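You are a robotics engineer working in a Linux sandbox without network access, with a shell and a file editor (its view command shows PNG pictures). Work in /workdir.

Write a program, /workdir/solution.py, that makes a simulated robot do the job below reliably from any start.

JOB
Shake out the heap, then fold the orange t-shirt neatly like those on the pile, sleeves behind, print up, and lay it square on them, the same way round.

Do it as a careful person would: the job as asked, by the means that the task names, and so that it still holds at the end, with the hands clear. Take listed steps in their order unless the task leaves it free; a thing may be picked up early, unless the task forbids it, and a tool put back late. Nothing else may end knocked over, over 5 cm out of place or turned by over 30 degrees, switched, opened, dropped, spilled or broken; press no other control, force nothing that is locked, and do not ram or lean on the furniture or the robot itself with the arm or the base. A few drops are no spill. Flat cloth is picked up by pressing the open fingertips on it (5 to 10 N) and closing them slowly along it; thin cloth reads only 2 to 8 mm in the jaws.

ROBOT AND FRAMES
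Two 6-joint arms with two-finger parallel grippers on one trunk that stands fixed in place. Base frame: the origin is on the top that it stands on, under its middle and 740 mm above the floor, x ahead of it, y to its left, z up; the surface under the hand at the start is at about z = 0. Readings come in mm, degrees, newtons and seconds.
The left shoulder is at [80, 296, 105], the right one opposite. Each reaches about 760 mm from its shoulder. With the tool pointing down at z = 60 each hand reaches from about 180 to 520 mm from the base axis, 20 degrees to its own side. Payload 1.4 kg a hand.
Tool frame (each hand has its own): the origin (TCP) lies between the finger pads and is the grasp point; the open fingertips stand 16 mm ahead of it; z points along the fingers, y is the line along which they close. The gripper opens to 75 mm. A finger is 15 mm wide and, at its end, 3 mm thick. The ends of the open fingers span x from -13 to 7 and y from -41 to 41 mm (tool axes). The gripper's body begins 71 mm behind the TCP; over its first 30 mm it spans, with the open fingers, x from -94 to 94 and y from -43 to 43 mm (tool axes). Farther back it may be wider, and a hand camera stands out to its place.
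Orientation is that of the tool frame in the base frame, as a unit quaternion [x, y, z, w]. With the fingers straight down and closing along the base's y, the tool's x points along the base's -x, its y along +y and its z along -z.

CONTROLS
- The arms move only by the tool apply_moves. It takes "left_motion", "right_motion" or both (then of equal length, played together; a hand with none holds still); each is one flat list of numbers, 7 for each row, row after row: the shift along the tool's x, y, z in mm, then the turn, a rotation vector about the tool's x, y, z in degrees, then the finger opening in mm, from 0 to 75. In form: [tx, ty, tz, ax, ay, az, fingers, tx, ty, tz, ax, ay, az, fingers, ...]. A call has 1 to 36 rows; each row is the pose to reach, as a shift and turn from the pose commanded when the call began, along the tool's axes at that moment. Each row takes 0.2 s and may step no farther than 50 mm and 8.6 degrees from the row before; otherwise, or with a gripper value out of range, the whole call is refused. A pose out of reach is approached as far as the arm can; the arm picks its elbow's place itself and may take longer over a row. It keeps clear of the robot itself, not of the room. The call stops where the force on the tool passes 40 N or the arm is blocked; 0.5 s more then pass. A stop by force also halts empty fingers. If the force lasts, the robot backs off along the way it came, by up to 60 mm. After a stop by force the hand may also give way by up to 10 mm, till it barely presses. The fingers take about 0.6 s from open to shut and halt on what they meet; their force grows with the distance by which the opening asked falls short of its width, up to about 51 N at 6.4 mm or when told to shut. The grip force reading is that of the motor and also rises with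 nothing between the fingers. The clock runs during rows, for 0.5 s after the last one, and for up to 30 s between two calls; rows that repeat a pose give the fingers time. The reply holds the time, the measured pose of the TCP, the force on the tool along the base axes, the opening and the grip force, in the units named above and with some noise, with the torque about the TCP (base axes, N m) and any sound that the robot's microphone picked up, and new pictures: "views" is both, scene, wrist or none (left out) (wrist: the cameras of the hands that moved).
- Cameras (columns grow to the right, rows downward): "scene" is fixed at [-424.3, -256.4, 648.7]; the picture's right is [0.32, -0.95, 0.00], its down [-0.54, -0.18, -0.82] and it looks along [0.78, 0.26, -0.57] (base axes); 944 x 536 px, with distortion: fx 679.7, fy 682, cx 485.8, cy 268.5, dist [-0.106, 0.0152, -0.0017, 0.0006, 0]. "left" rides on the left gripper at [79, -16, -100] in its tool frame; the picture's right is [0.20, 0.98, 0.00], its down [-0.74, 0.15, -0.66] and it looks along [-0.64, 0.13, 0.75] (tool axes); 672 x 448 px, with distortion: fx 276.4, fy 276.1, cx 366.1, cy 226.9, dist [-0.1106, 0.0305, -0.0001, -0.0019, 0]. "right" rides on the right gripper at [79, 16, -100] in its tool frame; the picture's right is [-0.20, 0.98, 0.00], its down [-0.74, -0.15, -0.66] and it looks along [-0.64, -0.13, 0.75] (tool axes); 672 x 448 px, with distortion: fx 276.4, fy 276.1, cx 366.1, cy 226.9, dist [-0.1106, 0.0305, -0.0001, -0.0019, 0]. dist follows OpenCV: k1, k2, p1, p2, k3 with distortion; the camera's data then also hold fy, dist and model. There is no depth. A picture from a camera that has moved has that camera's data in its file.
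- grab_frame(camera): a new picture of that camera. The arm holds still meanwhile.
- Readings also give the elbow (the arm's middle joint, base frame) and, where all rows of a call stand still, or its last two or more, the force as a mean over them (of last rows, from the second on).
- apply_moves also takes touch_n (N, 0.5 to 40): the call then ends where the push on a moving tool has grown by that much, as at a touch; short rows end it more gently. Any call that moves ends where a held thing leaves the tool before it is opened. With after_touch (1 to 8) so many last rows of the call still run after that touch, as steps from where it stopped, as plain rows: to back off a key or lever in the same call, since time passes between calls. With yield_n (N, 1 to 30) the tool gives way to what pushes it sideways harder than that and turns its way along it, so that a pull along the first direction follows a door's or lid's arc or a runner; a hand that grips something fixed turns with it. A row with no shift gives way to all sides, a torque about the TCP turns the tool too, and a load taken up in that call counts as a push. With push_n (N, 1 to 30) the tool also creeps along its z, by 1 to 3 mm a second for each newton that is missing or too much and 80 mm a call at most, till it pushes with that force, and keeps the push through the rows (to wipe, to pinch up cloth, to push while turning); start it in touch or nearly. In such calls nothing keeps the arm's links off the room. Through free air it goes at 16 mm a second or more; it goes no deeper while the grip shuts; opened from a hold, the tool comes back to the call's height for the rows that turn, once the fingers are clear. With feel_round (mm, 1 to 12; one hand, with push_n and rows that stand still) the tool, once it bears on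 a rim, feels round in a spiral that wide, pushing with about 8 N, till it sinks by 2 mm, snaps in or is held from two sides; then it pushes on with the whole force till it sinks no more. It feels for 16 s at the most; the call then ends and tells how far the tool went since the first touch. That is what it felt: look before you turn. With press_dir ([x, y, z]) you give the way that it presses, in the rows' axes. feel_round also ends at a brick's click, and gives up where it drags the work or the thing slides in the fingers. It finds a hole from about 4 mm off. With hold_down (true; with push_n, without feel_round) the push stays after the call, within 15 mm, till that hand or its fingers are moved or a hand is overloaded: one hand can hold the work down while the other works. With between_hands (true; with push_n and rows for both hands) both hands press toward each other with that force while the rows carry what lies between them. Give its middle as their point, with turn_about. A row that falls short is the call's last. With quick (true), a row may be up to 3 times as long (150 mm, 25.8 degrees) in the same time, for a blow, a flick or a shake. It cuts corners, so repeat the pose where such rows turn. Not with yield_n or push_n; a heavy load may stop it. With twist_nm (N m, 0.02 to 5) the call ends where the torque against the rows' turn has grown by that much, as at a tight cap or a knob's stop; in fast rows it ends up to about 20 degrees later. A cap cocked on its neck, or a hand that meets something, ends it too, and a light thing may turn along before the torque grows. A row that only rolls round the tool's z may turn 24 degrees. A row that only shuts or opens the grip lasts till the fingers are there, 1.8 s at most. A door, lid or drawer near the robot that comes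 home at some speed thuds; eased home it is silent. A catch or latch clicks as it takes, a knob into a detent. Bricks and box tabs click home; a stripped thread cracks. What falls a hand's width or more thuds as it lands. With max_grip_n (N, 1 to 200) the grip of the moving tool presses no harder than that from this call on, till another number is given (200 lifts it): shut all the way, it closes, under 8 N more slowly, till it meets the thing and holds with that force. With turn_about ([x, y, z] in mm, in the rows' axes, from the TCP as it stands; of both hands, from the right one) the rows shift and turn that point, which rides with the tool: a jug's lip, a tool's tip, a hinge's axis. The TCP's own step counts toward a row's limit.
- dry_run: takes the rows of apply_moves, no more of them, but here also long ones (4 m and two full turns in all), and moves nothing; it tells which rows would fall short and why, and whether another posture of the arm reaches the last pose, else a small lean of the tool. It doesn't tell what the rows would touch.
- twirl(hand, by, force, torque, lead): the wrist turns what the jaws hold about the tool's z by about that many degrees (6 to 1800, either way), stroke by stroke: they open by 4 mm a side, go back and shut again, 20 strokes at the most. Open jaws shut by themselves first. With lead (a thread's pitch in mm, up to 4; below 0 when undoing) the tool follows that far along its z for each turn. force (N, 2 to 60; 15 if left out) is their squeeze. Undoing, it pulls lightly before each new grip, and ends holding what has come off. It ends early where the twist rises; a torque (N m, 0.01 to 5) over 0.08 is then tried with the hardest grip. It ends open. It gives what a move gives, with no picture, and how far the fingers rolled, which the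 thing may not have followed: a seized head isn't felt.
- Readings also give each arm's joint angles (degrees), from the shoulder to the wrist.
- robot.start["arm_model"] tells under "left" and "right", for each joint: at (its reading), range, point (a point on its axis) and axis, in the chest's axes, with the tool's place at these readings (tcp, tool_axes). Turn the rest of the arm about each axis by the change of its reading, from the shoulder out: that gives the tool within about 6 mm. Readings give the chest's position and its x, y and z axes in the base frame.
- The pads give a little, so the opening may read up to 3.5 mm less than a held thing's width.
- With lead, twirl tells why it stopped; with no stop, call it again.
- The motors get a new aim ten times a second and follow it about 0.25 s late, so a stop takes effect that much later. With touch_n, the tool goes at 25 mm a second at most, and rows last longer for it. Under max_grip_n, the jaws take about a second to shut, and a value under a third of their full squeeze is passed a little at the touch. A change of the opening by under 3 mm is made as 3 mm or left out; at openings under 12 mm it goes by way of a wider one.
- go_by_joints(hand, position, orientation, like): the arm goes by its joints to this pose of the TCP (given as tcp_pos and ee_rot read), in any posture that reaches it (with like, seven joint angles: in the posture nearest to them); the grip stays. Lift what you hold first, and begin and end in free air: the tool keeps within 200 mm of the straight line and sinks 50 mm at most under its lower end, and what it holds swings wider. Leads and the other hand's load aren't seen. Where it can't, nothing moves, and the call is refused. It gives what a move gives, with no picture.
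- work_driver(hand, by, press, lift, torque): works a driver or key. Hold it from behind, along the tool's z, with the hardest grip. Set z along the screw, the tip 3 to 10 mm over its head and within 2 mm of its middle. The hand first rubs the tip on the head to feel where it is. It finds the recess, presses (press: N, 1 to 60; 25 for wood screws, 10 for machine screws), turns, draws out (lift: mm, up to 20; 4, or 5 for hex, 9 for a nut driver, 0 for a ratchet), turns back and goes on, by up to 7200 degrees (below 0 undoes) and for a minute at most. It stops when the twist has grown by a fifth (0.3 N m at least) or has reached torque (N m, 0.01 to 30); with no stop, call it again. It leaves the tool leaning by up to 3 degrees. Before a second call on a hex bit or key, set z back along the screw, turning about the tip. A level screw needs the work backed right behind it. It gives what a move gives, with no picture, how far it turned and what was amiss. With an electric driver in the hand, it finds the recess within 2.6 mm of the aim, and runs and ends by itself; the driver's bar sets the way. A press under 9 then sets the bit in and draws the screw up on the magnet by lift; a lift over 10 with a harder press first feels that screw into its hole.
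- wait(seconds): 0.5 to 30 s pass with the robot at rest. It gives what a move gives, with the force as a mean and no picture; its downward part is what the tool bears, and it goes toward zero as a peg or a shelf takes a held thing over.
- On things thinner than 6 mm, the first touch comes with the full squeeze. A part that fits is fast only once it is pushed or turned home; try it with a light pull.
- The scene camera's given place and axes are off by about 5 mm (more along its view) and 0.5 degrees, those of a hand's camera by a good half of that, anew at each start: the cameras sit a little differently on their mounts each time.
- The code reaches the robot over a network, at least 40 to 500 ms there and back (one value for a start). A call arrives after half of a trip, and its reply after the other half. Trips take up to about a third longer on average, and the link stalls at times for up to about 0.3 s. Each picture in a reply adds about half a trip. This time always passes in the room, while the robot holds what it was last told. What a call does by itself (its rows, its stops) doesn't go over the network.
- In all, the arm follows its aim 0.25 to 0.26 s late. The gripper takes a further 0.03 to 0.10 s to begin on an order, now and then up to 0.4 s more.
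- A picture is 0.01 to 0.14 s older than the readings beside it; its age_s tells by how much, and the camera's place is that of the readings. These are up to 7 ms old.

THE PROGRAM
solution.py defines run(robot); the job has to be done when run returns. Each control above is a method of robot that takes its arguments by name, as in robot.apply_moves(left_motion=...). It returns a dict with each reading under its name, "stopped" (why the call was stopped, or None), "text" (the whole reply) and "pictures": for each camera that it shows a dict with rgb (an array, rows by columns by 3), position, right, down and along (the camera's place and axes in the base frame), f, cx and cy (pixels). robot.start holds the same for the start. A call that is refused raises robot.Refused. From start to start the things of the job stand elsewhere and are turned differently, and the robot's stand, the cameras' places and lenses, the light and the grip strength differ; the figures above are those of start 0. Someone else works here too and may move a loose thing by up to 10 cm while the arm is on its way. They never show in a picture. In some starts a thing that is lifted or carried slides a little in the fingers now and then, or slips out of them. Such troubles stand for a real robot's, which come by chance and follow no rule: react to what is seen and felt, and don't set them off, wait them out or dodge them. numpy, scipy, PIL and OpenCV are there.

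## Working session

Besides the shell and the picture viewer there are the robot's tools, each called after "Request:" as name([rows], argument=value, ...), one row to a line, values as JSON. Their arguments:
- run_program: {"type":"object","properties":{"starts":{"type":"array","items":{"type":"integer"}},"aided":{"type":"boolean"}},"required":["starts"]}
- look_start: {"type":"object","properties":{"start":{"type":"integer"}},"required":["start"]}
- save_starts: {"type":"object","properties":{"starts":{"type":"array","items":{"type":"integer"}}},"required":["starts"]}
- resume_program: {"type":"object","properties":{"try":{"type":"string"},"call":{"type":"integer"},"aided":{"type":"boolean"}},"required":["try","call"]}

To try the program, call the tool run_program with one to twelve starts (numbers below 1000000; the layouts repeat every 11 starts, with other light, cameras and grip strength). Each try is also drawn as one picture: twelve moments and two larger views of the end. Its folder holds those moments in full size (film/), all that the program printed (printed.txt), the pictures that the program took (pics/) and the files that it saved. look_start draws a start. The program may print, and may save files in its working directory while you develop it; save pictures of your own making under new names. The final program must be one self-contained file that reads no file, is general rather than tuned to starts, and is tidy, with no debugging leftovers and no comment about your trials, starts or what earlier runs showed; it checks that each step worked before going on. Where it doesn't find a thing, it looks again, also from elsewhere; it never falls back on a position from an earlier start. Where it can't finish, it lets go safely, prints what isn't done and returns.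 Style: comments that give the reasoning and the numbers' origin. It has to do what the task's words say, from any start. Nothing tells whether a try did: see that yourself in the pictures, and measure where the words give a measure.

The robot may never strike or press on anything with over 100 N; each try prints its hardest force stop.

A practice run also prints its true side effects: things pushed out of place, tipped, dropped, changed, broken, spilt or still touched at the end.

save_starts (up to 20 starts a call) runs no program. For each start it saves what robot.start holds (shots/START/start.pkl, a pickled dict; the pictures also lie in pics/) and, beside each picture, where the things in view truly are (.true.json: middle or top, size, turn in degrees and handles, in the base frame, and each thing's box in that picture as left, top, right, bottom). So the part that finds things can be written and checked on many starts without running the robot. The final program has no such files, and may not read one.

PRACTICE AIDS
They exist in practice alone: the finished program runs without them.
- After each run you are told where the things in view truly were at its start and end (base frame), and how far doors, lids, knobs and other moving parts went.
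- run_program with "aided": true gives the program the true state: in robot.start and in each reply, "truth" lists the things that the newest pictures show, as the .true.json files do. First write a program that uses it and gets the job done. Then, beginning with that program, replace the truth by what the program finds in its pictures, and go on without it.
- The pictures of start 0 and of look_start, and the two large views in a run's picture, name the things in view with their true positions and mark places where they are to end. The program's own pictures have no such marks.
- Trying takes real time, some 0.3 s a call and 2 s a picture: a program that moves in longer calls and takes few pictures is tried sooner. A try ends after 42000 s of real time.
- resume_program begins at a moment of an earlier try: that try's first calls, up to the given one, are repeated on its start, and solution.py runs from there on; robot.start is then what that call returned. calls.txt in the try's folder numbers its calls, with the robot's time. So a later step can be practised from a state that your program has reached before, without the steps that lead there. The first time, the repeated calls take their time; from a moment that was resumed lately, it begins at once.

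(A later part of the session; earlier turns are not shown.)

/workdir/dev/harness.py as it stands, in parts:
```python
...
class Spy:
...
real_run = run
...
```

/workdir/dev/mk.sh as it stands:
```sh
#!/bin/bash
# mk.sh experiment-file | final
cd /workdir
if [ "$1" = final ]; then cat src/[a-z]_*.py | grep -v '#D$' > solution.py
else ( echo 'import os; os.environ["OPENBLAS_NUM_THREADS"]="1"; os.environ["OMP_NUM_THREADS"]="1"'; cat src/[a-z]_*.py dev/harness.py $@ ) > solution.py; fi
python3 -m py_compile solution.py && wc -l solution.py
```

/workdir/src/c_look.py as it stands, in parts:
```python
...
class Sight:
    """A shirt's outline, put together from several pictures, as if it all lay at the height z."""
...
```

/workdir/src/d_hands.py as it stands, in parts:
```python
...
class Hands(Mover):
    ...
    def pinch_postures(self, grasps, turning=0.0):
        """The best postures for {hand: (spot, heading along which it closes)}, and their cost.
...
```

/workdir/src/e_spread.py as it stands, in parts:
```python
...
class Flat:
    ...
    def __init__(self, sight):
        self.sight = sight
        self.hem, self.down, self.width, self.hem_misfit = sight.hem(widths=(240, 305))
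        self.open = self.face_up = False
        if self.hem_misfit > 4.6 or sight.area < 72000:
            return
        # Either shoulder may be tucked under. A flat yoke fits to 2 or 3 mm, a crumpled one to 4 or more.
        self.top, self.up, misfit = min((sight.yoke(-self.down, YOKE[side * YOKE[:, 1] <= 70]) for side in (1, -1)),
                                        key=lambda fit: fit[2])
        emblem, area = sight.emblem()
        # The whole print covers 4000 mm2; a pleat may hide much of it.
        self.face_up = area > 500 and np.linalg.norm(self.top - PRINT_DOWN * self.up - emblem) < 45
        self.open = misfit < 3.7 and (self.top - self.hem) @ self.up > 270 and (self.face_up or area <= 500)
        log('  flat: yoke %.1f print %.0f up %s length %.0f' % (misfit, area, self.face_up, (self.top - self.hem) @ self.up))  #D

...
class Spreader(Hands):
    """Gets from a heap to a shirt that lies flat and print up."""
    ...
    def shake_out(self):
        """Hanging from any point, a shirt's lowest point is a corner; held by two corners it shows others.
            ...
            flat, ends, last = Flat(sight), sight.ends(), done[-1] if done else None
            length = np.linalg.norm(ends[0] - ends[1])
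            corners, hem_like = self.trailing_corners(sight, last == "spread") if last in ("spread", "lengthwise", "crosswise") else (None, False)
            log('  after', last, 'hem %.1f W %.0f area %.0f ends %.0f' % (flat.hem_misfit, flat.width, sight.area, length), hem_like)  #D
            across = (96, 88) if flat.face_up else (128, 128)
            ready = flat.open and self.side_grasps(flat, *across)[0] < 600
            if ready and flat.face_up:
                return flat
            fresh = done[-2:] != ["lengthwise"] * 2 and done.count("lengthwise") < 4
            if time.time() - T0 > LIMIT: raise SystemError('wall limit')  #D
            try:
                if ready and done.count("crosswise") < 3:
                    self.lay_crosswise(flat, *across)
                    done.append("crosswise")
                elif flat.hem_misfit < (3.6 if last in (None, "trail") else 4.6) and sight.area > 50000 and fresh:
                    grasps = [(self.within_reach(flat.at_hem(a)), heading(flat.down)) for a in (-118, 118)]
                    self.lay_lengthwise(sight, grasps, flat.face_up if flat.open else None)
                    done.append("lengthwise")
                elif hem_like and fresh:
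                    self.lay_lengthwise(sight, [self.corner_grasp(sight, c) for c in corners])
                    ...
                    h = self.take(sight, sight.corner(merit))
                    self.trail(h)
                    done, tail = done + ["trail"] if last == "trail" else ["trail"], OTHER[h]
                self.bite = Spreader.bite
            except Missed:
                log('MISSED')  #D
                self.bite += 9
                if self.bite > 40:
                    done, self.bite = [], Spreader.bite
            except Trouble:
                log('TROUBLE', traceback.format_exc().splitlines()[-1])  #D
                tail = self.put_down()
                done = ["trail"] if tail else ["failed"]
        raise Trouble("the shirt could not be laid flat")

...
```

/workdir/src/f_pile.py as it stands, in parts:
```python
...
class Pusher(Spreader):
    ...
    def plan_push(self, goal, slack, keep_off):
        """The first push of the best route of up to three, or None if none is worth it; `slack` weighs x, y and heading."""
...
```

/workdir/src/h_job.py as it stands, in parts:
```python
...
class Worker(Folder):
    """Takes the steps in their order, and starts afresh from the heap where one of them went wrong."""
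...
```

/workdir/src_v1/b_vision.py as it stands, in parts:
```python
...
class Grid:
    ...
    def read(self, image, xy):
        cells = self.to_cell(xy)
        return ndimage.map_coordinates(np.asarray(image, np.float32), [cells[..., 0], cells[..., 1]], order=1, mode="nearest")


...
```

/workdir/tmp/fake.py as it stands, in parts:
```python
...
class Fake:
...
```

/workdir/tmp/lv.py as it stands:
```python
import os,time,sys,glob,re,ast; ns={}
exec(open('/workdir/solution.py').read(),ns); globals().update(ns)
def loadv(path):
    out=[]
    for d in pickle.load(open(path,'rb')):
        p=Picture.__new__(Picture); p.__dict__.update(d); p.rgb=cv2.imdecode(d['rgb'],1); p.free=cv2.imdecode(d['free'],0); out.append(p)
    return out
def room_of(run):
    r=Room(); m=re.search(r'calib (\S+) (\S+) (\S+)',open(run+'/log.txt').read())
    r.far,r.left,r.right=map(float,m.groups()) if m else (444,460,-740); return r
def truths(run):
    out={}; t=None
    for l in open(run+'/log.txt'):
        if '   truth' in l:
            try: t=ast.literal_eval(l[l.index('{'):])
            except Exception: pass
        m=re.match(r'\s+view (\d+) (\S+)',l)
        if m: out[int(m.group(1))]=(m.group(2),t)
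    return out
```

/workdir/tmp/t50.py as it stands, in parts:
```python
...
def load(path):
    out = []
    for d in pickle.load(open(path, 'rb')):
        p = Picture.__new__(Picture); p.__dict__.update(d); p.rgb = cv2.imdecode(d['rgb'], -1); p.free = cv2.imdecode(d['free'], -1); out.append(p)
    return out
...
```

```bash
cd /workdir/tmp; cat t54.py; cat > t65.py <<'E'
from t54 import *
import time,sys,json,glob
plans=[]
ns['log']=lambda *a: plans.append(' '.join(map(str,a[1:])))
w.load=np.zeros(3) if sys.argv[1]=='1' else None
for st in (0,2,3,4,5,6,7,8,9,10):
    t=[t for t in json.load(open(sorted(glob.glob('/workdir/shots/%d/pics/*scene*.true.json'%st))[0]))['things'] if 'blue' in t['name']]
    if not t: print(st,'none'); continue
    goal=np.array([*t[0]['centre'][:2],t[0]['yaw']+90.]); plans.clear(); w.pile=np.array([278,-200,5.])
    w.plan_push(goal,np.array([14,14,8]),np.zeros((0,2))); print(st,goal,plans,flush=True)
E
(python3 t65.py 0 > o0.txt &  python3 t65.py 1 > o1.txt; wait); cat o0.txt; echo; cat o1.txt
```

```text
from lv import *
from fake import Fake
open('log.txt','w'); f=Fake(ns); spy=Spy(f); w=Worker(spy); w.room.far=445; w.room.left=462; w.room.right=-732; f.room=w.room
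for k in ('show','shots','show_box'): ns[k]=lambda *a,**k: None
ns['log']=lambda *a: None
w.half=np.array([96.5,85.5])
def synth(centre,up,size,z=12,grid=TABLE):
    s=Sight.__new__(Sight); s.grid=grid; rel=grid.xy-centre; s.mask=(np.abs(rel@up)<size[0]/2)&(np.abs(rel@left_of(up))<size[1]/2); s.area=s.mask.sum()*4
    s.depth=2*(ndimage.distance_transform_edt(s.mask)-ndimage.distance_transform_edt(~s.mask)); return s
if __name__=='__main__':
  class Done(Exception): pass
  real=w.plan
  def plan(path):
      r=real(path); raise Done(r[0])
  w.plan=plan
  def cost(pk,pile,width=176):
      s=synth(np.array(pk[:2],float),direction(pk[2]),(188,width)); p=Box(s,direction(pk[2])); p.sight=s; w.pile=np.array(pile,float)
      try: w.carry(p)
      except Done as d: return round(d.args[0])
  for y in (-160,-200,-240):
    for a in (-15,0,15):
      print('y',y,'head',a,[cost((230,105,32),(x,y,a)) for x in (255,270,285,300,315)],flush=True)
  for pk in ((230,105,20),(230,105,45),(215,110,32),(245,100,32),(260,100,32),(230,70,32),(245,70,20),(230,135,40)): print(pk,cost(pk,(288,-200,0)),cost(pk,(288,-200,0),166))
0 [ 179. -508.  -22.] ['[270.  115.  -28.6] [270. 205.   0.] 4.9 2']
2 [ 134. -521.   14.] ['[270.   70.  -17.4] [270. 265.   0.] [180.   85.   21.2] 6.8 3']
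3 [ 114. -507.   -9.] ['[270.   85.  -21.2] [270. 250.   0.] [180.   85.    7.1] 6.1 3']
4 [ 214. -496.   21.] ['[270. 355. -34.] [180.  100.   24.9] [  0.  100.   24.9] 8.1 3']
5 [ 220. -482.    2.] ['[270.  115.  -28.6] [270.  175.   22.7] 5.0 2']
6 [ 151. -509.   -1.] ['[ 90.  40. -10.] [270.  370.  -11.3] [180.   55.   13.7] 6.4 3']
7 [ 131. -514.    6.] ['[ 90.  40. -10.] [270.  370.  -11.3] [180.   85.   21.2] 6.5 3']
8 [ 184. -505.    3.] ['[270.  100.  -24.9] [270.  220.   11.3] [180.   25.    6.2] 6.7 3']
9 [ 219. -471.   -5.] ['[270.  100.  -24.9] [270.  175.   11.3] 4.7 2']
10 [  80. -512.   14.] ['[270.  100.  -24.9] [270.  220.   11.3] [180.  130.   21.6] 6.8 3']

0 [ 179. -508.  -22.] ['[270.  115.  -28.6] [270. 205.   0.] 4.9 2']
2 [ 134. -521.   14.] ['[270.  130.  -32.4] [270.  205.   22.7] [180.   70.   17.4] 7.5 14']
3 [ 114. -507.   -9.] ['[270.   85.  -21.2] [270. 250.   0.] [180.   85.    7.1] 6.1 3']
4 [ 214. -496.   21.] ['[270. 355. -34.] [180.  100.   24.9] [  0.  100.   24.9] 8.1 3']
5 [ 220. -482.    2.] ['[270.  115.  -28.6] [270.  175.   22.7] 5.0 2']
6 [ 151. -509.   -1.] ['[270.   55.  -13.7] [270.  280.  -11.3] [180.   55.   13.7] 6.6 17']
7 [ 131. -514.    6.] ['[270.   55.  -13.7] [270.  280.  -11.3] [180.   85.   21.2] 6.9 20']
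8 [ 184. -505.    3.] ['[ 90.   55.  -13.7] [270.  295.  -11.3] [270.   85.   21.2] 7.1 13']
9 [ 219. -471.   -5.] ['[270.  100.  -24.9] [270.  175.   11.3] 4.7 2']
10 [  80. -512.   14.] ['[270.   55.  -13.7] [270.  280.  -11.3] [180.  130.   32.4] 7.0 6']
```

```bash
cd /workdir; python3 - <<'E'
def sub(f,a,b):
    s=open(f).read(); assert s.count(a)==1,(f,a,s.count(a)); open(f,'w').write(s.replace(a,b))
sub('src/e_spread.py','''fresh = done[-2:] != ["lengthwise"] * 2 and done.count("lengthwise") < 4''','''fresh = last != "failed" and done[-2:] != ["lengthwise"] * 2 and done.count("lengthwise") < 4''')
sub('src/e_spread.py','''if ready and done.count("crosswise") < 3:''','''if ready and last != "failed" and done.count("crosswise") < 3:''')
sub('src/e_spread.py','''done, self.bite = [], Spreader.bite''','''done, self.bite = ["failed"], Spreader.bite''')
E
cat > dev/e20.py <<'E'
LIMIT, HARD = 6000, 11000
def experiment(spy): real_run(spy)
E
dev/mk.sh dev/e20.py; cd tmp; cat > t66.py <<'E'
from lv import *
from fake import Fake
f=Fake(ns); spy=Spy(f); ns['SPY']=spy; w=Worker(spy); w.room.far=445; w.room.left,w.room.right=462,-732; f.room=w.room
for k in ('show','shots','show_box'): ns[k]=lambda *a,**k: None
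ns['log']=lambda *a: None if str(a[0]).startswith('#') else print('   ',*a,flush=True)
class Stop(Exception): pass
def pinch(g,**k): print('PINCH',{h:(v[0].round(),round(v[1])) for h,v in g.items()}, w.pinch_postures(g)[1]); raise Stop
w.pinch=pinch
for run,v in (('029_start29',10),('029_start26',5),('029_start26',18),('029_start23',11),('029_start31',7),('029_start30',11)):
    s=Sight(loadv('/workdir/runs/%s/v%02d.pkl'%(run,v)),w.room); w.find_shirt=lambda: s; print(run,v)
    try: print(w.shake_out())
    except Stop: pass
E
python3 t66.py
```

```text
1875 solution.py
029_start29 10
      flat: yoke 1.7 print 0 up False length 381
      after None hem 2.5 W 242 area 91648 ends 434 False
PINCH {'left': (array([ 149., -149.]), -88), 'right': (array([ 357., -149.]), -53)} 20.673750569890743
029_start26 5
      after None hem 2.6 W 286 area 66552 ends 408 False
PINCH {'left': (array([333., 158.]), 4), 'right': (array([347., -83.]), 4)} 14.468692980354712
029_start26 18
      flat: yoke 3.6 print 3012 up True length 289
      after None hem 2.5 W 286 area 82172 ends 389 False
<Flat object at 0x7f2a8efafc50>
029_start23 11
      flat: yoke 1.9 print 0 up False length 303
      after None hem 2.8 W 283 area 85776 ends 393 False
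    cost 83.68337959229363
PINCH {'right': (array([165., 154.]), -89), 'left': (array([392., 126.]), -89)} 83.68337959229363
029_start31 7
      flat: yoke 2.2 print 2096 up True length 374
      after None hem 3.1 W 265 area 95072 ends 434 False
<Flat object at 0x7f2aa2896060>
029_start30 11
      flat: yoke 2.6 print 0 up False length 325
      after None hem 2.6 W 269 area 80560 ends 413 False
    cost 139.633596566194
PINCH {'right': (array([111.,  35.]), -83), 'left': (array([360., 116.]), -83)} 139.633596566194
```

```bash
cd /workdir; sed -i 's/self.open = misfit < 3.7 and/self.open = misfit < (3.2 if self.face_up else 3.7) and/' src/e_spread.py; dev/mk.sh dev/e20.py
```

```text
1875 solution.py
```

Request:
run_program(starts=[33,34,35,36,37,38,39,40,41,42,43,44], aided=true)

```text
start 33: the program ran to its end; ended at 427 s after 156 calls; force stops 0; side effects: none; picture: runs/031_start33/film.png
truly, at the start (base frame, mm): small orange t-shirt middle [188.0, -86.0, 22.0], its own corners (two of the hem, then the upper outer ends) [[276.0, -80.0, 2.0], [216.0, -10.0, 10.0], [134.0, 6.0, 15.0], [207.0, -190.0, 1.0]], the middle of its top edge [96.0, -26.0, 7.0], 23% lying open; folded blue t-shirt middle [179.0, -508.0, 30.0], turned -112.0 degrees; folded grey t-shirt middle [178.0, -517.0, 10.0], turned -115.0 degrees
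truly, at the end (base frame, mm): small orange t-shirt middle [276.0, -53.0, 18.0], its own corners (two of the hem, then the upper outer ends) [[309.0, 84.0, 2.0], [216.0, 47.0, 1.0], [352.0, 57.0, 6.0], [208.0, -120.0, 2.0]], the middle of its top edge [291.0, -161.0, 2.0], 34% lying open
SystemError: wall limit

start 34: the program ran to its end; ended at 575 s after 212 calls; force stops 0; side effects: rag pile was pushed out of place; picture: runs/031_start34/film.png
truly, at the start (base frame, mm): small orange t-shirt middle [191.0, 209.0, 22.0], its own corners (two of the hem, then the upper outer ends) [[268.0, 165.0, 2.0], [258.0, 256.0, 10.0], [198.0, 315.0, 15.0], [150.0, 111.0, 1.0]], the middle of its top edge [148.0, 309.0, 7.0], 24% lying open; folded blue t-shirt middle [228.0, -123.0, 30.0], turned -92.0 degrees; folded grey t-shirt middle [233.0, -130.0, 10.0], turned -94.0 degrees
truly, at the end (base frame, mm): small orange t-shirt middle [204.0, 17.0, 12.0], its own corners (two of the hem, then the upper outer ends) [[355.0, -128.0, 9.0], [329.0, 128.0, 3.0], [196.0, 170.0, 27.0], [184.0, -193.0, 4.0]], the middle of its top edge [188.0, 28.0, 6.0], 53% lying open; folded blue t-shirt middle [309.0, 407.0, 30.0], turned -97.0 degrees; folded grey t-shirt middle [312.0, 402.0, 10.0], turned -99.0 degrees
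SystemError: wall limit

start 35: the program ran to its end; ended at 521 s after 213 calls; force stops 0; side effects: none; picture: runs/031_start35/film.png
truly, at the start (base frame, mm): small orange t-shirt middle [171.0, -87.0, 22.0], its own corners (two of the hem, then the upper outer ends) [[167.0, 1.0, 2.0], [95.0, -57.0, 10.0], [78.0, -138.0, 15.0], [275.0, -70.0, 1.0]], the middle of its top edge [109.0, -178.0, 7.0], 24% lying open; folded blue t-shirt middle [134.0, -521.0, 30.0], turned -76.0 degrees; folded grey t-shirt middle [141.0, -522.0, 10.0], turned -79.0 degrees
truly, at the end (base frame, mm): small orange t-shirt middle [177.0, -20.0, 22.0], its own corners (two of the hem, then the upper outer ends) [[214.0, 3.0, 3.0], [315.0, 69.0, 2.0], [177.0, 174.0, 4.0], [171.0, -177.0, 1.0]], the middle of its top edge [164.0, -44.0, 21.0], 32% lying open
SystemError: wall limit

start 36: the program ran to its end; ended at 478 s after 196 calls; force stops 0; side effects: none; picture: runs/031_start36/film.png
truly, at the start (base frame, mm): small orange t-shirt middle [189.0, -86.0, 22.0], its own corners (two of the hem, then the upper outer ends) [[277.0, -90.0, 2.0], [225.0, -14.0, 10.0], [145.0, 11.0, 15.0], [197.0, -192.0, 1.0]], the middle of its top edge [103.0, -18.0, 7.0], 24% lying open; folded blue t-shirt middle [114.0, -507.0, 30.0], turned -99.0 degrees; folded grey t-shirt middle [117.0, -515.0, 10.0], turned -102.0 degrees
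truly, at the end (base frame, mm): small orange t-shirt middle [260.0, -30.0, 17.0], its own corners (two of the hem, then the upper outer ends) [[255.0, 149.0, 15.0], [212.0, 58.0, 30.0], [321.0, -129.0, 16.0], [284.0, 64.0, 2.0]], the middle of its top edge [329.0, -137.0, 2.0], 34% lying open
SystemError: wall limit

start 37: the program ran to its end; ended at 506 s after 214 calls; force stops 1, the hardest at 40 N; side effects: none; picture: runs/031_start37/film.png
truly, at the start (base frame, mm): small orange t-shirt middle [168.0, -92.0, 22.0], its own corners (two of the hem, then the upper outer ends) [[125.0, -14.0, 2.0], [87.0, -98.0, 10.0], [107.0, -179.0, 15.0], [254.0, -30.0, 1.0]], the middle of its top edge [153.0, -201.0, 7.0], 24% lying open; folded blue t-shirt middle [214.0, -496.0, 30.0], turned -69.0 degrees; folded grey t-shirt middle [221.0, -496.0, 10.0], turned -72.0 degrees
truly, at the end (base frame, mm): small orange t-shirt middle [218.0, -31.0, 8.0], its own corners (two of the hem, then the upper outer ends) [[151.0, 163.0, 29.0], [323.0, 169.0, 3.0], [373.0, -116.0, 1.0], [116.0, -140.0, 19.0]], the middle of its top edge [205.0, -199.0, 2.0], 72% lying open
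SystemError: wall limit

start 38: the program ran to its end; ended at 483 s after 207 calls; force stops 1, the hardest at 40 N; side effects: none; picture: runs/031_start38/film.png
truly, at the start (base frame, mm): small orange t-shirt middle [169.0, -89.0, 22.0], its own corners (two of the hem, then the upper outer ends) [[147.0, -4.0, 2.0], [89.0, -75.0, 10.0], [89.0, -159.0, 15.0], [268.0, -50.0, 1.0]], the middle of its top edge [128.0, -191.0, 7.0], 24% lying open; folded blue t-shirt middle [220.0, -482.0, 30.0], turned -88.0 degrees; folded grey t-shirt middle [227.0, -488.0, 10.0], turned -90.0 degrees
truly, at the end (base frame, mm): small orange t-shirt middle [265.0, -28.0, 8.0], its own corners (two of the hem, then the upper outer ends) [[134.0, 139.0, 2.0], [394.0, 162.0, 16.0], [286.0, -105.0, 11.0], [189.0, -151.0, 5.0]], the middle of its top edge [273.0, -186.0, 2.0], 72% lying open
SystemError: wall limit

start 39: the program ran to its end; ended at 552 s after 226 calls; force stops 0; side effects: none; picture: runs/031_start39/film.png
truly, at the start (base frame, mm): small orange t-shirt middle [172.0, -86.0, 22.0], its own corners (two of the hem, then the upper outer ends) [[186.0, 2.0, 2.0], [104.0, -41.0, 10.0], [71.0, -118.0, 15.0], [278.0, -89.0, 1.0]], the middle of its top edge [95.0, -163.0, 7.0], 24% lying open; folded blue t-shirt middle [151.0, -509.0, 30.0], turned -91.0 degrees; folded grey t-shirt middle [157.0, -516.0, 10.0], turned -93.0 degrees
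truly, at the end (base frame, mm): small orange t-shirt middle [268.0, -27.0, 7.0], its own corners (two of the hem, then the upper outer ends) [[161.0, 169.0, 7.0], [334.0, 157.0, 5.0], [387.0, -145.0, 1.0], [173.0, -70.0, 1.0]], the middle of its top edge [282.0, -195.0, 4.0], 74% lying open
SystemError: wall limit

start 40: the program ran to its end; ended at 461 s after 197 calls; force stops 0; side effects: none; picture: runs/031_start40/film.png
truly, at the start (base frame, mm): small orange t-shirt middle [169.0, -89.0, 22.0], its own corners (two of the hem, then the upper outer ends) [[148.0, -3.0, 2.0], [89.0, -74.0, 10.0], [88.0, -158.0, 15.0], [268.0, -51.0, 1.0]], the middle of its top edge [127.0, -190.0, 7.0], 24% lying open; folded blue t-shirt middle [131.0, -514.0, 30.0], turned -84.0 degrees; folded grey t-shirt middle [138.0, -518.0, 10.0], turned -87.0 degrees
truly, at the end (base frame, mm): small orange t-shirt middle [196.0, 29.0, 14.0], its own corners (two of the hem, then the upper outer ends) [[170.0, -191.0, 2.0], [209.0, -59.0, 13.0], [202.0, 190.0, 33.0], [332.0, 19.0, 1.0]], the middle of its top edge [207.0, 177.0, 9.0], 41% lying open
SystemError: wall limit

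start 41: the program ran to its end; ended at 476 s after 197 calls; force stops 0; side effects: none; picture: runs/031_start41/film.png
truly, at the start (base frame, mm): small orange t-shirt middle [168.0, -93.0, 22.0], its own corners (two of the hem, then the upper outer ends) [[121.0, -17.0, 2.0], [88.0, -103.0, 10.0], [112.0, -183.0, 15.0], [251.0, -26.0, 1.0]], the middle of its top edge [159.0, -202.0, 7.0], 24% lying open; folded blue t-shirt middle [184.0, -505.0, 30.0], turned -87.0 degrees; folded grey t-shirt middle [191.0, -511.0, 10.0], turned -89.0 degrees
truly, at the end (base frame, mm): small orange t-shirt middle [222.0, 20.0, 12.0], its own corners (two of the hem, then the upper outer ends) [[308.0, 46.0, 2.0], [323.0, -135.0, 2.0], [144.0, -90.0, 8.0], [335.0, 83.0, 19.0]], the middle of its top edge [110.0, 105.0, 2.0], 53% lying open
SystemError: wall limit

start 42: the program ran to its end; ended at 834 s after 328 calls; force stops 0; side effects: none; picture: runs/031_start42/film.png
truly, at the start (base frame, mm): small orange t-shirt middle [186.0, -106.0, 22.0], its own corners (two of the hem, then the upper outer ends) [[156.0, -189.0, 2.0], [244.0, -162.0, 10.0], [291.0, -94.0, 15.0], [82.0, -82.0, 1.0]], the middle of its top edge [277.0, -45.0, 7.0], 24% lying open; folded blue t-shirt middle [219.0, -471.0, 30.0], turned -95.0 degrees; folded grey t-shirt middle [223.0, -478.0, 10.0], turned -98.0 degrees
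truly, at the end (base frame, mm): small orange t-shirt middle [213.0, -455.0, 56.0], its own corners (two of the hem, then the upper outer ends) [[300.0, -387.0, 51.0], [273.0, -476.0, 48.0], [252.0, -416.0, 60.0], [191.0, -431.0, 48.0]], the middle of its top edge [302.0, -448.0, 42.0], 27% lying open; folded blue t-shirt middle [214.0, -464.0, 30.0], turned -91.0 degrees; folded grey t-shirt middle [219.0, -463.0, 10.0], turned -97.0 degrees
SystemError: wall limit

start 43: the program ran to its end; ended at 521 s after 202 calls; force stops 0; side effects: none; picture: runs/031_start43/film.png
truly, at the start (base frame, mm): small orange t-shirt middle [179.0, -107.0, 22.0], its own corners (two of the hem, then the upper outer ends) [[109.0, -161.0, 2.0], [197.0, -186.0, 10.0], [274.0, -154.0, 15.0], [105.0, -32.0, 1.0]], the middle of its top edge [288.0, -105.0, 7.0], 24% lying open; folded grey t-shirt middle [87.0, -513.0, 10.0], turned -78.0 degrees
truly, at the end (base frame, mm): small orange t-shirt middle [163.0, 18.0, 16.0], its own corners (two of the hem, then the upper outer ends) [[292.0, 152.0, 9.0], [171.0, 147.0, 15.0], [179.0, -143.0, 10.0], [178.0, 159.0, 10.0]], the middle of its top edge [175.0, -70.0, 2.0], 36% lying open
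SystemError: wall limit

start 44: the program ran to its end; ended at 507 s after 212 calls; force stops 0; side effects: none; picture: runs/031_start44/film.png
truly, at the start (base frame, mm): small orange t-shirt middle [188.0, -86.0, 22.0], its own corners (two of the hem, then the upper outer ends) [[276.0, -80.0, 2.0], [216.0, -10.0, 10.0], [134.0, 6.0, 15.0], [207.0, -190.0, 1.0]], the middle of its top edge [96.0, -26.0, 7.0], 23% lying open; folded blue t-shirt middle [179.0, -508.0, 30.0], turned -112.0 degrees; folded grey t-shirt middle [178.0, -517.0, 10.0], turned -115.0 degrees
truly, at the end (base frame, mm): small orange t-shirt middle [275.0, -28.0, 9.0], its own corners (two of the hem, then the upper outer ends) [[257.0, 141.0, 8.0], [362.0, 157.0, 2.0], [296.0, -104.0, 18.0], [189.0, -76.0, 7.0]], the middle of its top edge [271.0, -178.0, 5.0], 66% lying open
SystemError: wall limit
```

```bash
cd /workdir; ls; ls runs | tail -20; wc -l src/*; for d in runs/031_start*; do echo "== $d"; grep -E "^(strip|packet|REDO|TROUBLE|MISS|STACK|SLID|span)|  view|flat:" $d/log.txt | sed -E 's/^  view [0-9]+ ([a-z0-9]+) .*/\1/; s/^span ([0-9]+).*/(\1)/; s/^strip half ([0-9]+).*/[h\1]/; s/^  flat: yoke ([0-9.]+) print ([0-9]+) up (.).*/{\1 \2 \3}/; s/^(TROUBLE|REDO).*Trouble: /\1:/' | tr '\n' ' '; echo; done
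```

```text
__pycache__
dev
pics
runs
shots
solution.py
src
src_v1
start0
tmp
029_start27
029_start28
029_start29
029_start30
029_start31
029_start32
029_start4
030_start5
031_start33
031_start34
031_start35
031_start36
031_start37
031_start38
031_start39
031_start40
031_start41
031_start42
031_start43
031_start44
   326 src/a_motion.py
   211 src/b_vision.py
   183 src/c_look.py
   370 src/d_hands.py
   229 src/e_spread.py
   166 src/f_pile.py
   179 src/g_fold.py
   130 src/h_job.py
  1794 total
== runs/031_start33
pile take take take spread (352) take take spread (337) spread (429) spread (320) spread (295) take 
== runs/031_start34
pile take pile pile pile SLID [312.4 405.   -6.3] goal [295. 400.  -2.] take take take spread (371) spread (372) {3.3 0 F} hem (241) {3.4 3768 F} hem (252) spread (360) spread MISSED spread (385) 
== runs/031_start35
pile take take spread (432) hem (275) {5.0 0 F} hem (254) {4.3 3220 F} spread (258) spread (387) hem (242) {3.2 3980 T} hem (238) {2.9 4068 T} side97 (302) [h106] strip REDO:the shirt does not lie smooth on its front take take spread (425) spread (376) 
== runs/031_start36
pile take spread (385) spread (384) spread (388) spread (313) spread (426) take spread (404) spread (342) spread (386) spread (360) spread (285) take 
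== runs/031_start37
pile take take spread (403) spread (405) hem (260) {1.8 3884 T} side95 (327) [h87] strip fold1 [h90] strip half packet [310.1 141.6] 75 [193.2 182.8] 0.93 [('orange', [306.0, 135.0], 0)] packet REDO:a move was cut short: stopped in row 4 (right hand): the force on the tool passed its limit at 40 N (the readings are from after the stop); the commanded pose is now the measured one take take spread (404) hem (250) {3.6 0 F} side128 (282) spread (315) 
== runs/031_start38
pile take take spread (390) take take spread TROUBLE:a move was cut short: stopped in row 4 (right hand): the force on the tool passed its limit at 40 N (the readings are from after the stop); the commanded pose is now the measured one take spread (410) take spread (429) spread (266) spread (403) spread (313) {1.6 3488 T} side95 (336) [h197] strip REDO:the shirt does not lie smooth on its front {2.1 0 F} REDO:the cloth is not where it should be {2.3 0 F} 
== runs/031_start39
pile take spread (429) spread (433) hem (241) {3.3 0 F} side128 MISSED {3.3 0 F} side128 (278) {2.5 984 T} side96 (333) [h95] strip REDO:the near sleeve is tucked under take spread (434) spread (433) hem (252) {1.5 0 F} side128 (288) spread (324) spread (306) {1.7 2632 T} side96 (350) [h104] strip REDO:the shirt does not lie smooth on its front {2.8 0 F} 
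== runs/031_start40
pile take take spread (422) hem (265) {1.4 0 F} side128 (305) {1.0 3680 T} side95 (343) [h85] strip fold1 [h86] strip half packet [299. 138.] 90 [174.4 213.2] 0.91 [('orange', [310.0, 135.0], 0)] packet REDO:the folded shirt is not square, or not as large as those on the pile take take spread (376) hem (280) spread (304) spread (425) 
== runs/031_start41
pile take take take spread (434) spread (435) hem (269) {3.9 0 F} hem (265) {3.3 0 F} side128 (319) {1.8 3460 T} side97 (315) [h85] strip fold1 [h82] strip half packet [300. 128.] 90 [174.4 231.6] 0.87 [('orange', [313.0, 122.0], 0)] packet REDO:the folded shirt is not square, or not as large as those on the pile take spread (433) spread (171) 
== runs/031_start42
pile take spread (427) spread (429) spread MISSED spread MISSED spread (305) spread (393) spread (291) take take spread (410) hem (274) {1.5 3424 T} side95 (307) [h91] strip fold1 [h86] strip half packet [303.8 152.4] 87 [177.5 179.6] 0.94 [('orange', [303.0, 146.0], 0), ('blue', [219.0, -471.0], -5.0)] packet packet [222.6 104.3] 39 [179.4 173.1] 0.95 [('orange', [217.0, 101.0], 0), ('blue', [219.0, -471.0], -5.0)] packet pile pile pile SLID [ 267.1 -195.3   -0.2] goal [ 278. -200.    0.] packet [221.6 104.5] 38 [180.6 172.8] 0.95 [('orange', [217.0, 101.0], 0), ('blue', [265.0, -197.0], 0.0), ('grey', [271.0, -201.0], -3.0)] packet packet [ 269.9 -193.2] 10 [175.5 170.8] 0.91 [('orange', [265.0, -196.0], 0), ('blue', [265.0, -197.0], 0.0), ('grey', [271.0, -201.0], -3.0)] packet STACK load [ 2.8  2.2 10. ] edges [[-8.6  8. ] MISSED packet [ 267.4 -193.1] 9 [177.3 173.5] 0.92 [('orange', [260.0, -196.0], 0), ('blue', [262.0, -205.0], 2.0), ('grey', [268.0, -203.0], -4.0)] packet STACK load [0.3 2.3 9. ] edges [[-6.5  6.4] pile pile SLID [ 218.7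 -448.6   -4.5] goal [ 219.5 -466.4   -5. ] packet [ 218.7 -445.4] 4 [171.3 171. ] 0.91 [('orange', [213.0, -455.0], 0), ('blue', [214.0, -464.0], -1.0), ('grey', [219.0, -463.0], -7.0)] packet REDO:the folded shirt does not show its collar and print in the middle 
== runs/031_start43
pile take spread (366) spread (336) hem (279) spread (383) spread (356) hem (251) {2.5 0 F} hem (256) {2.2 0 F} side128 (284) spread (326) take spread (424) spread (316) 
== runs/031_start44
pile take take take spread (427) spread (393) hem (263) {2.1 0 F} side128 (307) {1.6 3968 T} side95 (318) [h88] strip REDO:the near sleeve is tucked under take spread (425) spread (366) {6.8 0 F} hem (274) {5.0 0 F} hem (260) {2.7 4048 T} side95 (349) [h105] strip REDO:the shirt does not lie smooth on its front 
```

```bash
cd /workdir; cat src/g_fold.py; cat src/h_job.py
```

```text
# ---------------------------------------------------------------- folding

class Strip:
    """The shirt lying crosswise, back up and collar to the given side, with its far side folded in."""

    def __init__(self, sight, side):
        self.sight, along = sight, side * sight.outline[:, 1]
        edge = np.array([sight.border(np.array([sight.centre[0], side * t]), direction(0))
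                         for t in np.linspace(along.min() + 30, along.max() - 70, 12)])
        slope, offset = np.polyfit(edge[:, 1], edge[:, 0], 1)
        self.up = side * unit([slope, 1.0])
        self.inward = side * left_of(self.up)
        self.top, _, misfit = sight.yoke(self.up, YOKE[np.abs(YOKE[:, 1]) <= 63])
        self.half = (self.top - [offset, 0]) @ self.inward
        self.origin = self.top - self.half * self.inward
        self.length = (self.top - sight.border(self.top - 200 * self.up, -self.up)) @ self.up
        self.widths = np.array([self.width(down) for down in (60, 100, 140, 200, 280, self.length - 30)])
        log('strip half %.0f length %.0f misfit %.1f head %.0f out %.0f print %.0f' % (self.half, self.length, misfit, heading(self.up), -self.across(sight.outline).min(), sight.emblem()[1]), np.round(self.widths), self.origin)  #D
        show(sight, 'strip', [self.top], [[self.at(0, 0), self.at(self.length, 0), self.at(self.length, self.widths[-1]), self.at(0, self.widths[0])]], z=sight.z)  #D
        # The limits are those that still give a packet within the stated 25 mm and 15 mm.
        if misfit > 5.5 or not 61 < self.half < 102 or not 350 < self.length < 410 or sight.emblem()[1] > 700:
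            raise Trouble("the shirt does not lie smooth on its front")
        if abs(slope) > 0.25 or self.across(sight.outline).min() < -18:
            raise Trouble("the shirt's far side is not folded in straight")

    def at(self, down, across):
        """The place so far down from the collar's tips, and so far in from the far edge."""
        return self.origin - down * self.up + across * self.inward

    def across(self, point):
        return (point - self.origin) @ self.inward

    def width(self, down):
        return self.across(self.sight.border(self.at(down, 40), self.inward))


class Packet(Box):
    """The folded shirt, if it is as large as it should be, square, and has its print in the middle below the collar."""

    def __init__(self, sight, up, like):
        super().__init__(sight, up)
        self.sight, (emblem, area) = sight, sight.emblem()
        frame = np.array([self.up, left_of(self.up)])
        outline = (sight.outline - self.centre) @ frame.T
        show_box(None, sight, self, 'packet', sight.z); log('  print', area, None if emblem is None else frame @ (emblem - self.centre), 'extent', outline.min(0), outline.max(0), 'like', like)  #D
        if self.fill < 0.87 or np.abs(self.size - like).max() > 24 or (np.abs(outline) - self.size / 2).max() > 16:
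            raise Trouble("the folded shirt is not square, or not as large as those on the pile")
        # The print lies higher than the outline, which makes it seem up to 10 mm out of its place.
        if area < 2600 or np.abs(frame @ (emblem - self.centre) - [outline[:, 0].max() - PRINT_DOWN, 0]).max() > 25:
            raise Trouble("the folded shirt does not show its collar and print in the middle")


class Folder(Pusher):
    """Folds the flat shirt and lays it on the pile."""

    def fold_near_side(self, strip):
        """Takes the near sleeve's tip and the hem's corner over a line that mirrors the far edge."""
        sight, up, inward = strip.sight, strip.up, strip.inward
        # The cloth is springy and spreads by some 18 mm when it is doubled again.
        width = np.clip(2 * strip.half, *(2 * self.half[1] + np.array([-16, -6])))
        lines = {self.lead: width, OTHER[self.lead]: width - 6}
        if strip.widths[-1] < width + 25:
            raise Trouble("the hem's near corner is tucked under")
        tip = sight.outline[(strip.across(sight.outline) - 1000 * ((sight.outline - strip.top) @ up < -220)).argmax()]
        if strip.across(tip) < strip.half + BODY / 2 + 12:
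            raise Trouble("the near sleeve is tucked under")
        side = sight.border(strip.at(strip.length - 40, width), inward)
        corner, way = sight.border(side - 13 * inward, -up) + 13 * up, sight.inward(tip)
        cost, grasps = self.best_grasps({OTHER[self.lead]: (corner, heading(inward)),
                                         self.lead: (self.within_reach(tip + 15 * way), heading(way))})
        log('cost', cost, 'sleeve tip', strip.across(tip), 'width', width)  #D
        show(sight, 'fold1', [g[0] for g in grasps.values()] + [strip.top], [[strip.at(0, 0), strip.at(strip.length, 0), strip.at(strip.length, width - 10), strip.at(0, width)]], spy=self.robot)  #D
        self.pinch(grasps, opening=30)
        start = {h: self.arms[h].tip()[:2] for h in HANDS}
        # The fold's loop and the height at which the hands let go take up 24 mm.
        travel = {h: 2 * (strip.across(start[h]) - lines[h]) - 24 for h in HANDS}
        axes = {h: tool(self.yaw(h)) for h in HANDS}
        log('travel', travel)  #D

        def pose(h, share):
            gone, left = share * travel[h], (1 - share) * travel[h]
            z = min(0.4 * travel[h] + 18, 24 + 0.95 * gone, 18 + left)
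            return xyz(start[h] - gone * inward, z), turn(35 * share * np.cross([0, 0, 1], xyz(-inward, 0))) @ axes[h]

        self.go(*[{h: pose(h, share) for h in HANDS} for share in (0.05, 0.2, 0.35, 0.5, 0.65, 0.8, 0.92, 1)], pace=0.55)
        self.release(HANDS, 28, -8 * inward, 60)

    def fold_in_half(self, strip):
        """Takes both shoulders over to the hem, which brings the print to the top."""
        if np.abs(strip.widths - 2 * self.half[1] + 8).max() > 28:
            raise Trouble("the shirt's sides are not folded in evenly")
        # The hands hold 44 mm below the collar's tips: any lower, and the collar flops back.
        # The near shoulder has sagged while it hung, so the place on it is taken from its outline.
        up, opening, loft = strip.up, 38.0, 85.0
        far, near, width, slant = self.lead, OTHER[self.lead], np.median(strip.widths[:3]), unit(strip.up + strip.inward)
        anchors = {far: strip.at(44, 15), near: strip.sight.border(strip.at(80, width - 55), slant) - (13 + self.bite / 2) * slant}
        # The collar ends just past the hem. The cloth in the jaws and the loops at both ends of the way take 52 mm.
        aside = ((strip.widths[-1] + strip.widths[3]) / 2 - width) / 2
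        ends = {h: strip.at(strip.length + 52 - (strip.top - spot) @ up, strip.across(spot) + aside) for h, spot in anchors.items()}
        found = []
        for slants in ((45, 35), (30, 35), (60, 35), (45, 15), (15, 50), (15, 35)):       # turned apart till both hands have room
            outs = {h: direction(heading(up) - SIDE[h] * slant) for h, slant in zip((near, far), slants)}
            path = [{h: (xyz(anchors[h] + gap / 2 * outs[h], 0), tilted(outs[h], 6), (1.5, 0.2, 0.4)) for h in HANDS}
                    for gap in (opening, 0)]
            for share, z, pitch, firm in ((0.04, 30, 0, 0.4), (0.25, loft, 0, 0.3), (0.5, loft, 0, 0.3),
                                          (0.78, loft, -10, 0.3), (1, 24, -15, 0.5)):
                nod = turn(pitch * np.cross([0, 0, 1], xyz(up, 0)))
                path.append({h: (xyz(anchors[h] + share * (ends[h] - anchors[h]), z), nod @ tilted(outs[h], 0), (firm, 0.2, 0.4))
                             for h in HANDS})
            found.append((*self.plan(path), outs))
            log('  half', slants, '%.0f' % found[-1][0])  #D
            if found[-1][0] < 200:
                break
        cost, postures, outs = min(found, key=lambda f: f[0])
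        show(strip.sight, 'half', list(anchors.values()) + [anchors[h] + opening * outs[h] for h in HANDS] + list(ends.values()), spy=self.robot)  #D
        if cost > 1500:
            raise Trouble("the hands can't get at the shoulders")
        q = postures[0]
        self.approach(HANDS, q, 60, opening)
        self.go({**{h: self.raised(h, 18, q[h]) for h in HANDS}, "pace": 0.6}, {**{h: self.raised(h, -2, q[h]) for h in HANDS}, "rows": 2})
        level = {h: self.arms[h].tip(self.joints(h))[2] for h in HANDS}
        log('level', level)  #D
        # The inner finger stays in its place, and the outer one sweeps all layers of the shoulder against it.
        self.shut(HANDS, lambda share, more: {h: (xyz(anchors[h] + (1 - share) * opening / 2 * outs[h], level[h] - 7 - 2 * share - more),
                                                  self.arms[h].orientation(q[h])) for h in HANDS}, opening)
        if not all(self.holds(h) for h in HANDS):
            self.release(HANDS)
            raise Missed("a hand did not get its shoulder")
        self.follow(HANDS, postures[2:], 0.55)
        shots(self, 'down', ('scene',))  #D
        # The opening fingers brush on for 30 mm, which lays the collar flat.
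        poses = {h: (self.arms[h].tip(), self.arms[h].orientation()) for h in HANDS}
        self.go(*[{**{h: (tip + xyz(-ahead * up, rise), axes) for h, (tip, axes) in poses.items()}, "grip": 24.0, "rows": 3}
                  for ahead, rise in ((0, 5), (30, 10), (35, 70))])

    def swing_round(self, packet, goal):
        """Tows the packet by the middle of its fold to the goal; it swings round behind the hand like a trailer."""
        h, up = self.lead, packet.up
        edge = packet.sight.border(packet.centre, -up)
        hitch, course, path = edge + 16 * up, heading(up), []
        # A square that is dragged by its edge pivots about a point 140 mm behind the grip.
        for step in np.tile((goal - hitch) / 6, (6, 1)):
            axle = hitch + 140 * direction(course)
            hitch = hitch + step
            course += wrap(heading(axle - hitch) - course)
            path.append({h: (xyz(hitch, 14), tilted(-direction(course), SCOOP_TILT), (0.4, 0.4, 0.6))})
        log('course', course)  #D
        self.follow([h], self.scoop({h: (edge, up)}, path, 16, 58), 0.45)
        self.withdraw([h])

    def carry(self, packet, floor=0.0):
        """Lifts the packet by both sides just below the shoulders, and lays it on the pile with its fold first."""
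        up, down, bite = packet.up, 62.0, 20.0
        ahead, hang, pile_up = packet.size[0] / 2 - down, packet.size[0] - down, direction(self.pile[2])
        edges = {h: (packet.sight.border(packet.centre + ahead * up, SIDE[h] * left_of(up)), -SIDE[h] * left_of(up)) for h in HANDS}
        span = np.linalg.norm(edges["left"][0] - edges["right"][0]) - 2 * bite
        start, end = (edges["left"][0] + edges["right"][0]) / 2, self.pile[:2] + ahead * pile_up
        turning = wrap(self.pile[2] - heading(up))

        def pose(centre, z, turned, raised):
            way = direction(heading(up) + turned * turning)
            nod = turn(raised * 40 * np.cross(xyz(way, 0), [0, 0, 1]))          # the jaws turn with the hanging cloth
            return {h: (xyz(centre + SIDE[h] * span / 2 * left_of(way), z), nod @ tilted(SIDE[h] * left_of(way), SCOOP_TILT), (0.3, 0.3, 0.3))
                    for h in HANDS}

        # Up and down, the hands follow the curve on which the cloth peels off without being dragged.
        high, lifted, over = PILE_TOP + hang + 30, start - 0.75 * hang * up, end - (hang + 5) * pile_up
        path = [pose(start - 0.08 * hang * up, floor + 0.3 * hang, 0, 0.3), pose(start - 0.35 * hang * up, floor + 0.7 * hang, 0, 0.7),
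                pose(lifted, high, 0, 1), pose((lifted + over) / 2, high, 0.5, 1), pose(over, high, 1, 1),
                pose(over + 10 * pile_up, high - 35, 1, 1), pose(end - 0.38 * hang * pile_up, PILE_TOP + 0.65 * hang, 1, 0.6),
                pose(end - 0.1 * hang * pile_up, PILE_TOP + 0.3 * hang, 1, 0.25), pose(end, PILE_TOP + 8, 1, 0)]
        postures = self.scoop(edges, path, bite, 62, floor)
        self.follow(HANDS, postures[:5] + postures[4:5] * 2, 0.5)           # with a pause for the swing
        shots(self, 'over')  #D
        self.check_hold(HANDS)
        self.follow(HANDS, postures[5:], 0.4)
        self.withdraw(HANDS)


# ---------------------------------------------------------------- the job

# The shirt is handled between the arms. Both hands can lay it on the pile only there, too, so the pile is
# slid in for that and back afterwards. Places are (x, y toward the leading hand's side).
STACKING, WAITING, READY, ASIDE, BEYOND = np.array([[278.0, 200], [295, 400], [170, -70], [250, -130], [230, 625]])


class Worker(Folder):
    """Takes the steps in their order, and starts afresh from the heap where one of them went wrong."""

    home = None         # the pose in which the pile is to be left

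    def place(self, spot):
        return spot * [1, SIDE[self.lead]]

    def insist(self, step):
        """Looks and tries again where the fingers took nothing."""
        for self.bite in Spreader.bite + np.array([0, 9, 18]):
            try:
                return step()
            except Missed:
                log('MISSED')  #D
                continue
        raise Trouble("the fingers keep missing the cloth")

    def check_pile(self):
        """Looks at the pile afresh. If someone has moved it meanwhile, it is to end moved as much."""
        before = self.pile
        self.find_pile(before)
        if np.linalg.norm((self.pile - before)[:2]) > 35:
            self.home = self.home + self.pile - before
            log('PILE MOVED', self.pile - before)  #D

    def set_aside(self, spot):
        """Puts the shirt down in a heap at this place."""
        sight = self.find_shirt()
        h = self.take(sight, sight.corner(-np.linalg.norm(sight.outline - spot, axis=1)))
        self.hoist(h, spot)
        self.go(*[{h: self.natural(h, spot, z), "pace": 0.7} for z in (300, 60)])
        self.release([h])

    def make_room(self):
        """Slides the pile out from between the arms, if it is there, after taking the shirt off it and out of its way."""
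        side = SIDE[self.lead]
        if abs(self.pile[1]) > WAITING[1] - 50:
            return
        in_the_way = side * (self.find_shirt().centre[1] - self.pile[1]) > 150
        self.insist(lambda: self.set_aside(self.place(BEYOND if in_the_way else ASIDE)))
        self.load = None
        self.find_pile(self.pile)
        self.slide([*self.place(WAITING), self.home[2]], np.array([20, 12, 20]))

    def packet(self, up, on_pile=False):
        sight = self.inspect(self.pile[:2], PILE_TOP + 26, redness) if on_pile else self.survey(20)
        return Packet(sight, up, 2 * self.half + [0, 6])          # the pile's rounded sides make it look 6 mm narrower

    def fold(self):
        """Folds the shirt, and leaves it turned so that both hands can take it by its sides. Returns the packet."""
        side = SIDE[self.lead]
        # Each pinch gathers some cloth: the fold comes some 13 mm inside the place where the fingers took it.
        self.insist(lambda: self.lay_crosswise(self.shake_out(), self.half[1] + 10, self.half[1] + 2))
        self.insist(lambda: self.fold_near_side(Strip(self.survey(8), side)))
        self.insist(lambda: self.fold_in_half(Strip(self.survey(10), side)))
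        self.insist(lambda: self.swing_round(self.packet(direction(-90 * side)), self.place(READY)))
        return self.packet(direction(-45 * side))

    def stack(self, packet):
        """Fetches the pile and lays the packet on it, and again if its edges are not within 20 mm of the pile's."""
        self.check_pile()
        self.slide([*self.place(STACKING), 0], np.array([12, 22, 9]), packet.corners())
        self.insist(lambda: self.carry(self.packet(packet.up)))
        up = direction(self.pile[2])
        for again in (True, True, False):
            packet = self.packet(up, on_pile=True)
            extent = np.percentile((packet.sight.outline - self.pile[:2]) @ np.array([up, left_of(up)]).T, [1, 99], axis=0)
            load = np.r_[packet.centre - self.pile[:2], wrap(heading(packet.up) - self.pile[2])]
            log('STACK load', load, 'edges', np.abs(extent) - self.half - [0, 3])  #D
            if np.abs(np.abs(extent) - self.half - [0, 3]).max() < 20 and abs(load[2]) < 10:
                self.load = load
                return
            if again:
                self.insist(lambda: self.carry(packet, PILE_TOP))
        raise Trouble("the folded shirt does not lie square on the pile")

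    def slide_home(self):
        self.slide(self.home, np.array([14, 14, 8]))

    def look_round(self):
        pictures = self.settle_in()
        try:
            guess = Sight(pictures, self.room, PILE_TOP, Grid((-60, 470), (-800, 800), 4.0), blueness).centre
        except Trouble:
            guess = self.place(WAITING)
        self.find_pile(guess)
        self.home = self.pile

    def work(self):
        self.look_round()
        while True:
            try:
                self.make_room()
                self.stack(self.fold())
                self.slide_home()
                self.packet(direction(self.pile[2]), on_pile=True)
                return
            except Trouble:
                log('REDO', traceback.format_exc().splitlines()[-1])  #D
                if self.reply["time"] > PATIENCE:
                    raise
                self.put_down()

    def leave(self):
        """After a failure: puts the shirt down and, if it can, the pile back."""
        self.put_down()
        if self.home is not None:
            self.slide_home()


def run(robot):
    worker = Worker(robot)
    for step in (worker.work, worker.leave):
        try:
            step()
            break
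        except (Trouble, robot.Refused) as trouble:
            print("Not done:", trouble)
    worker.anchor()
    worker.move({**dict.fromkeys(HANDS, PARKED), "grip": OPEN})
```

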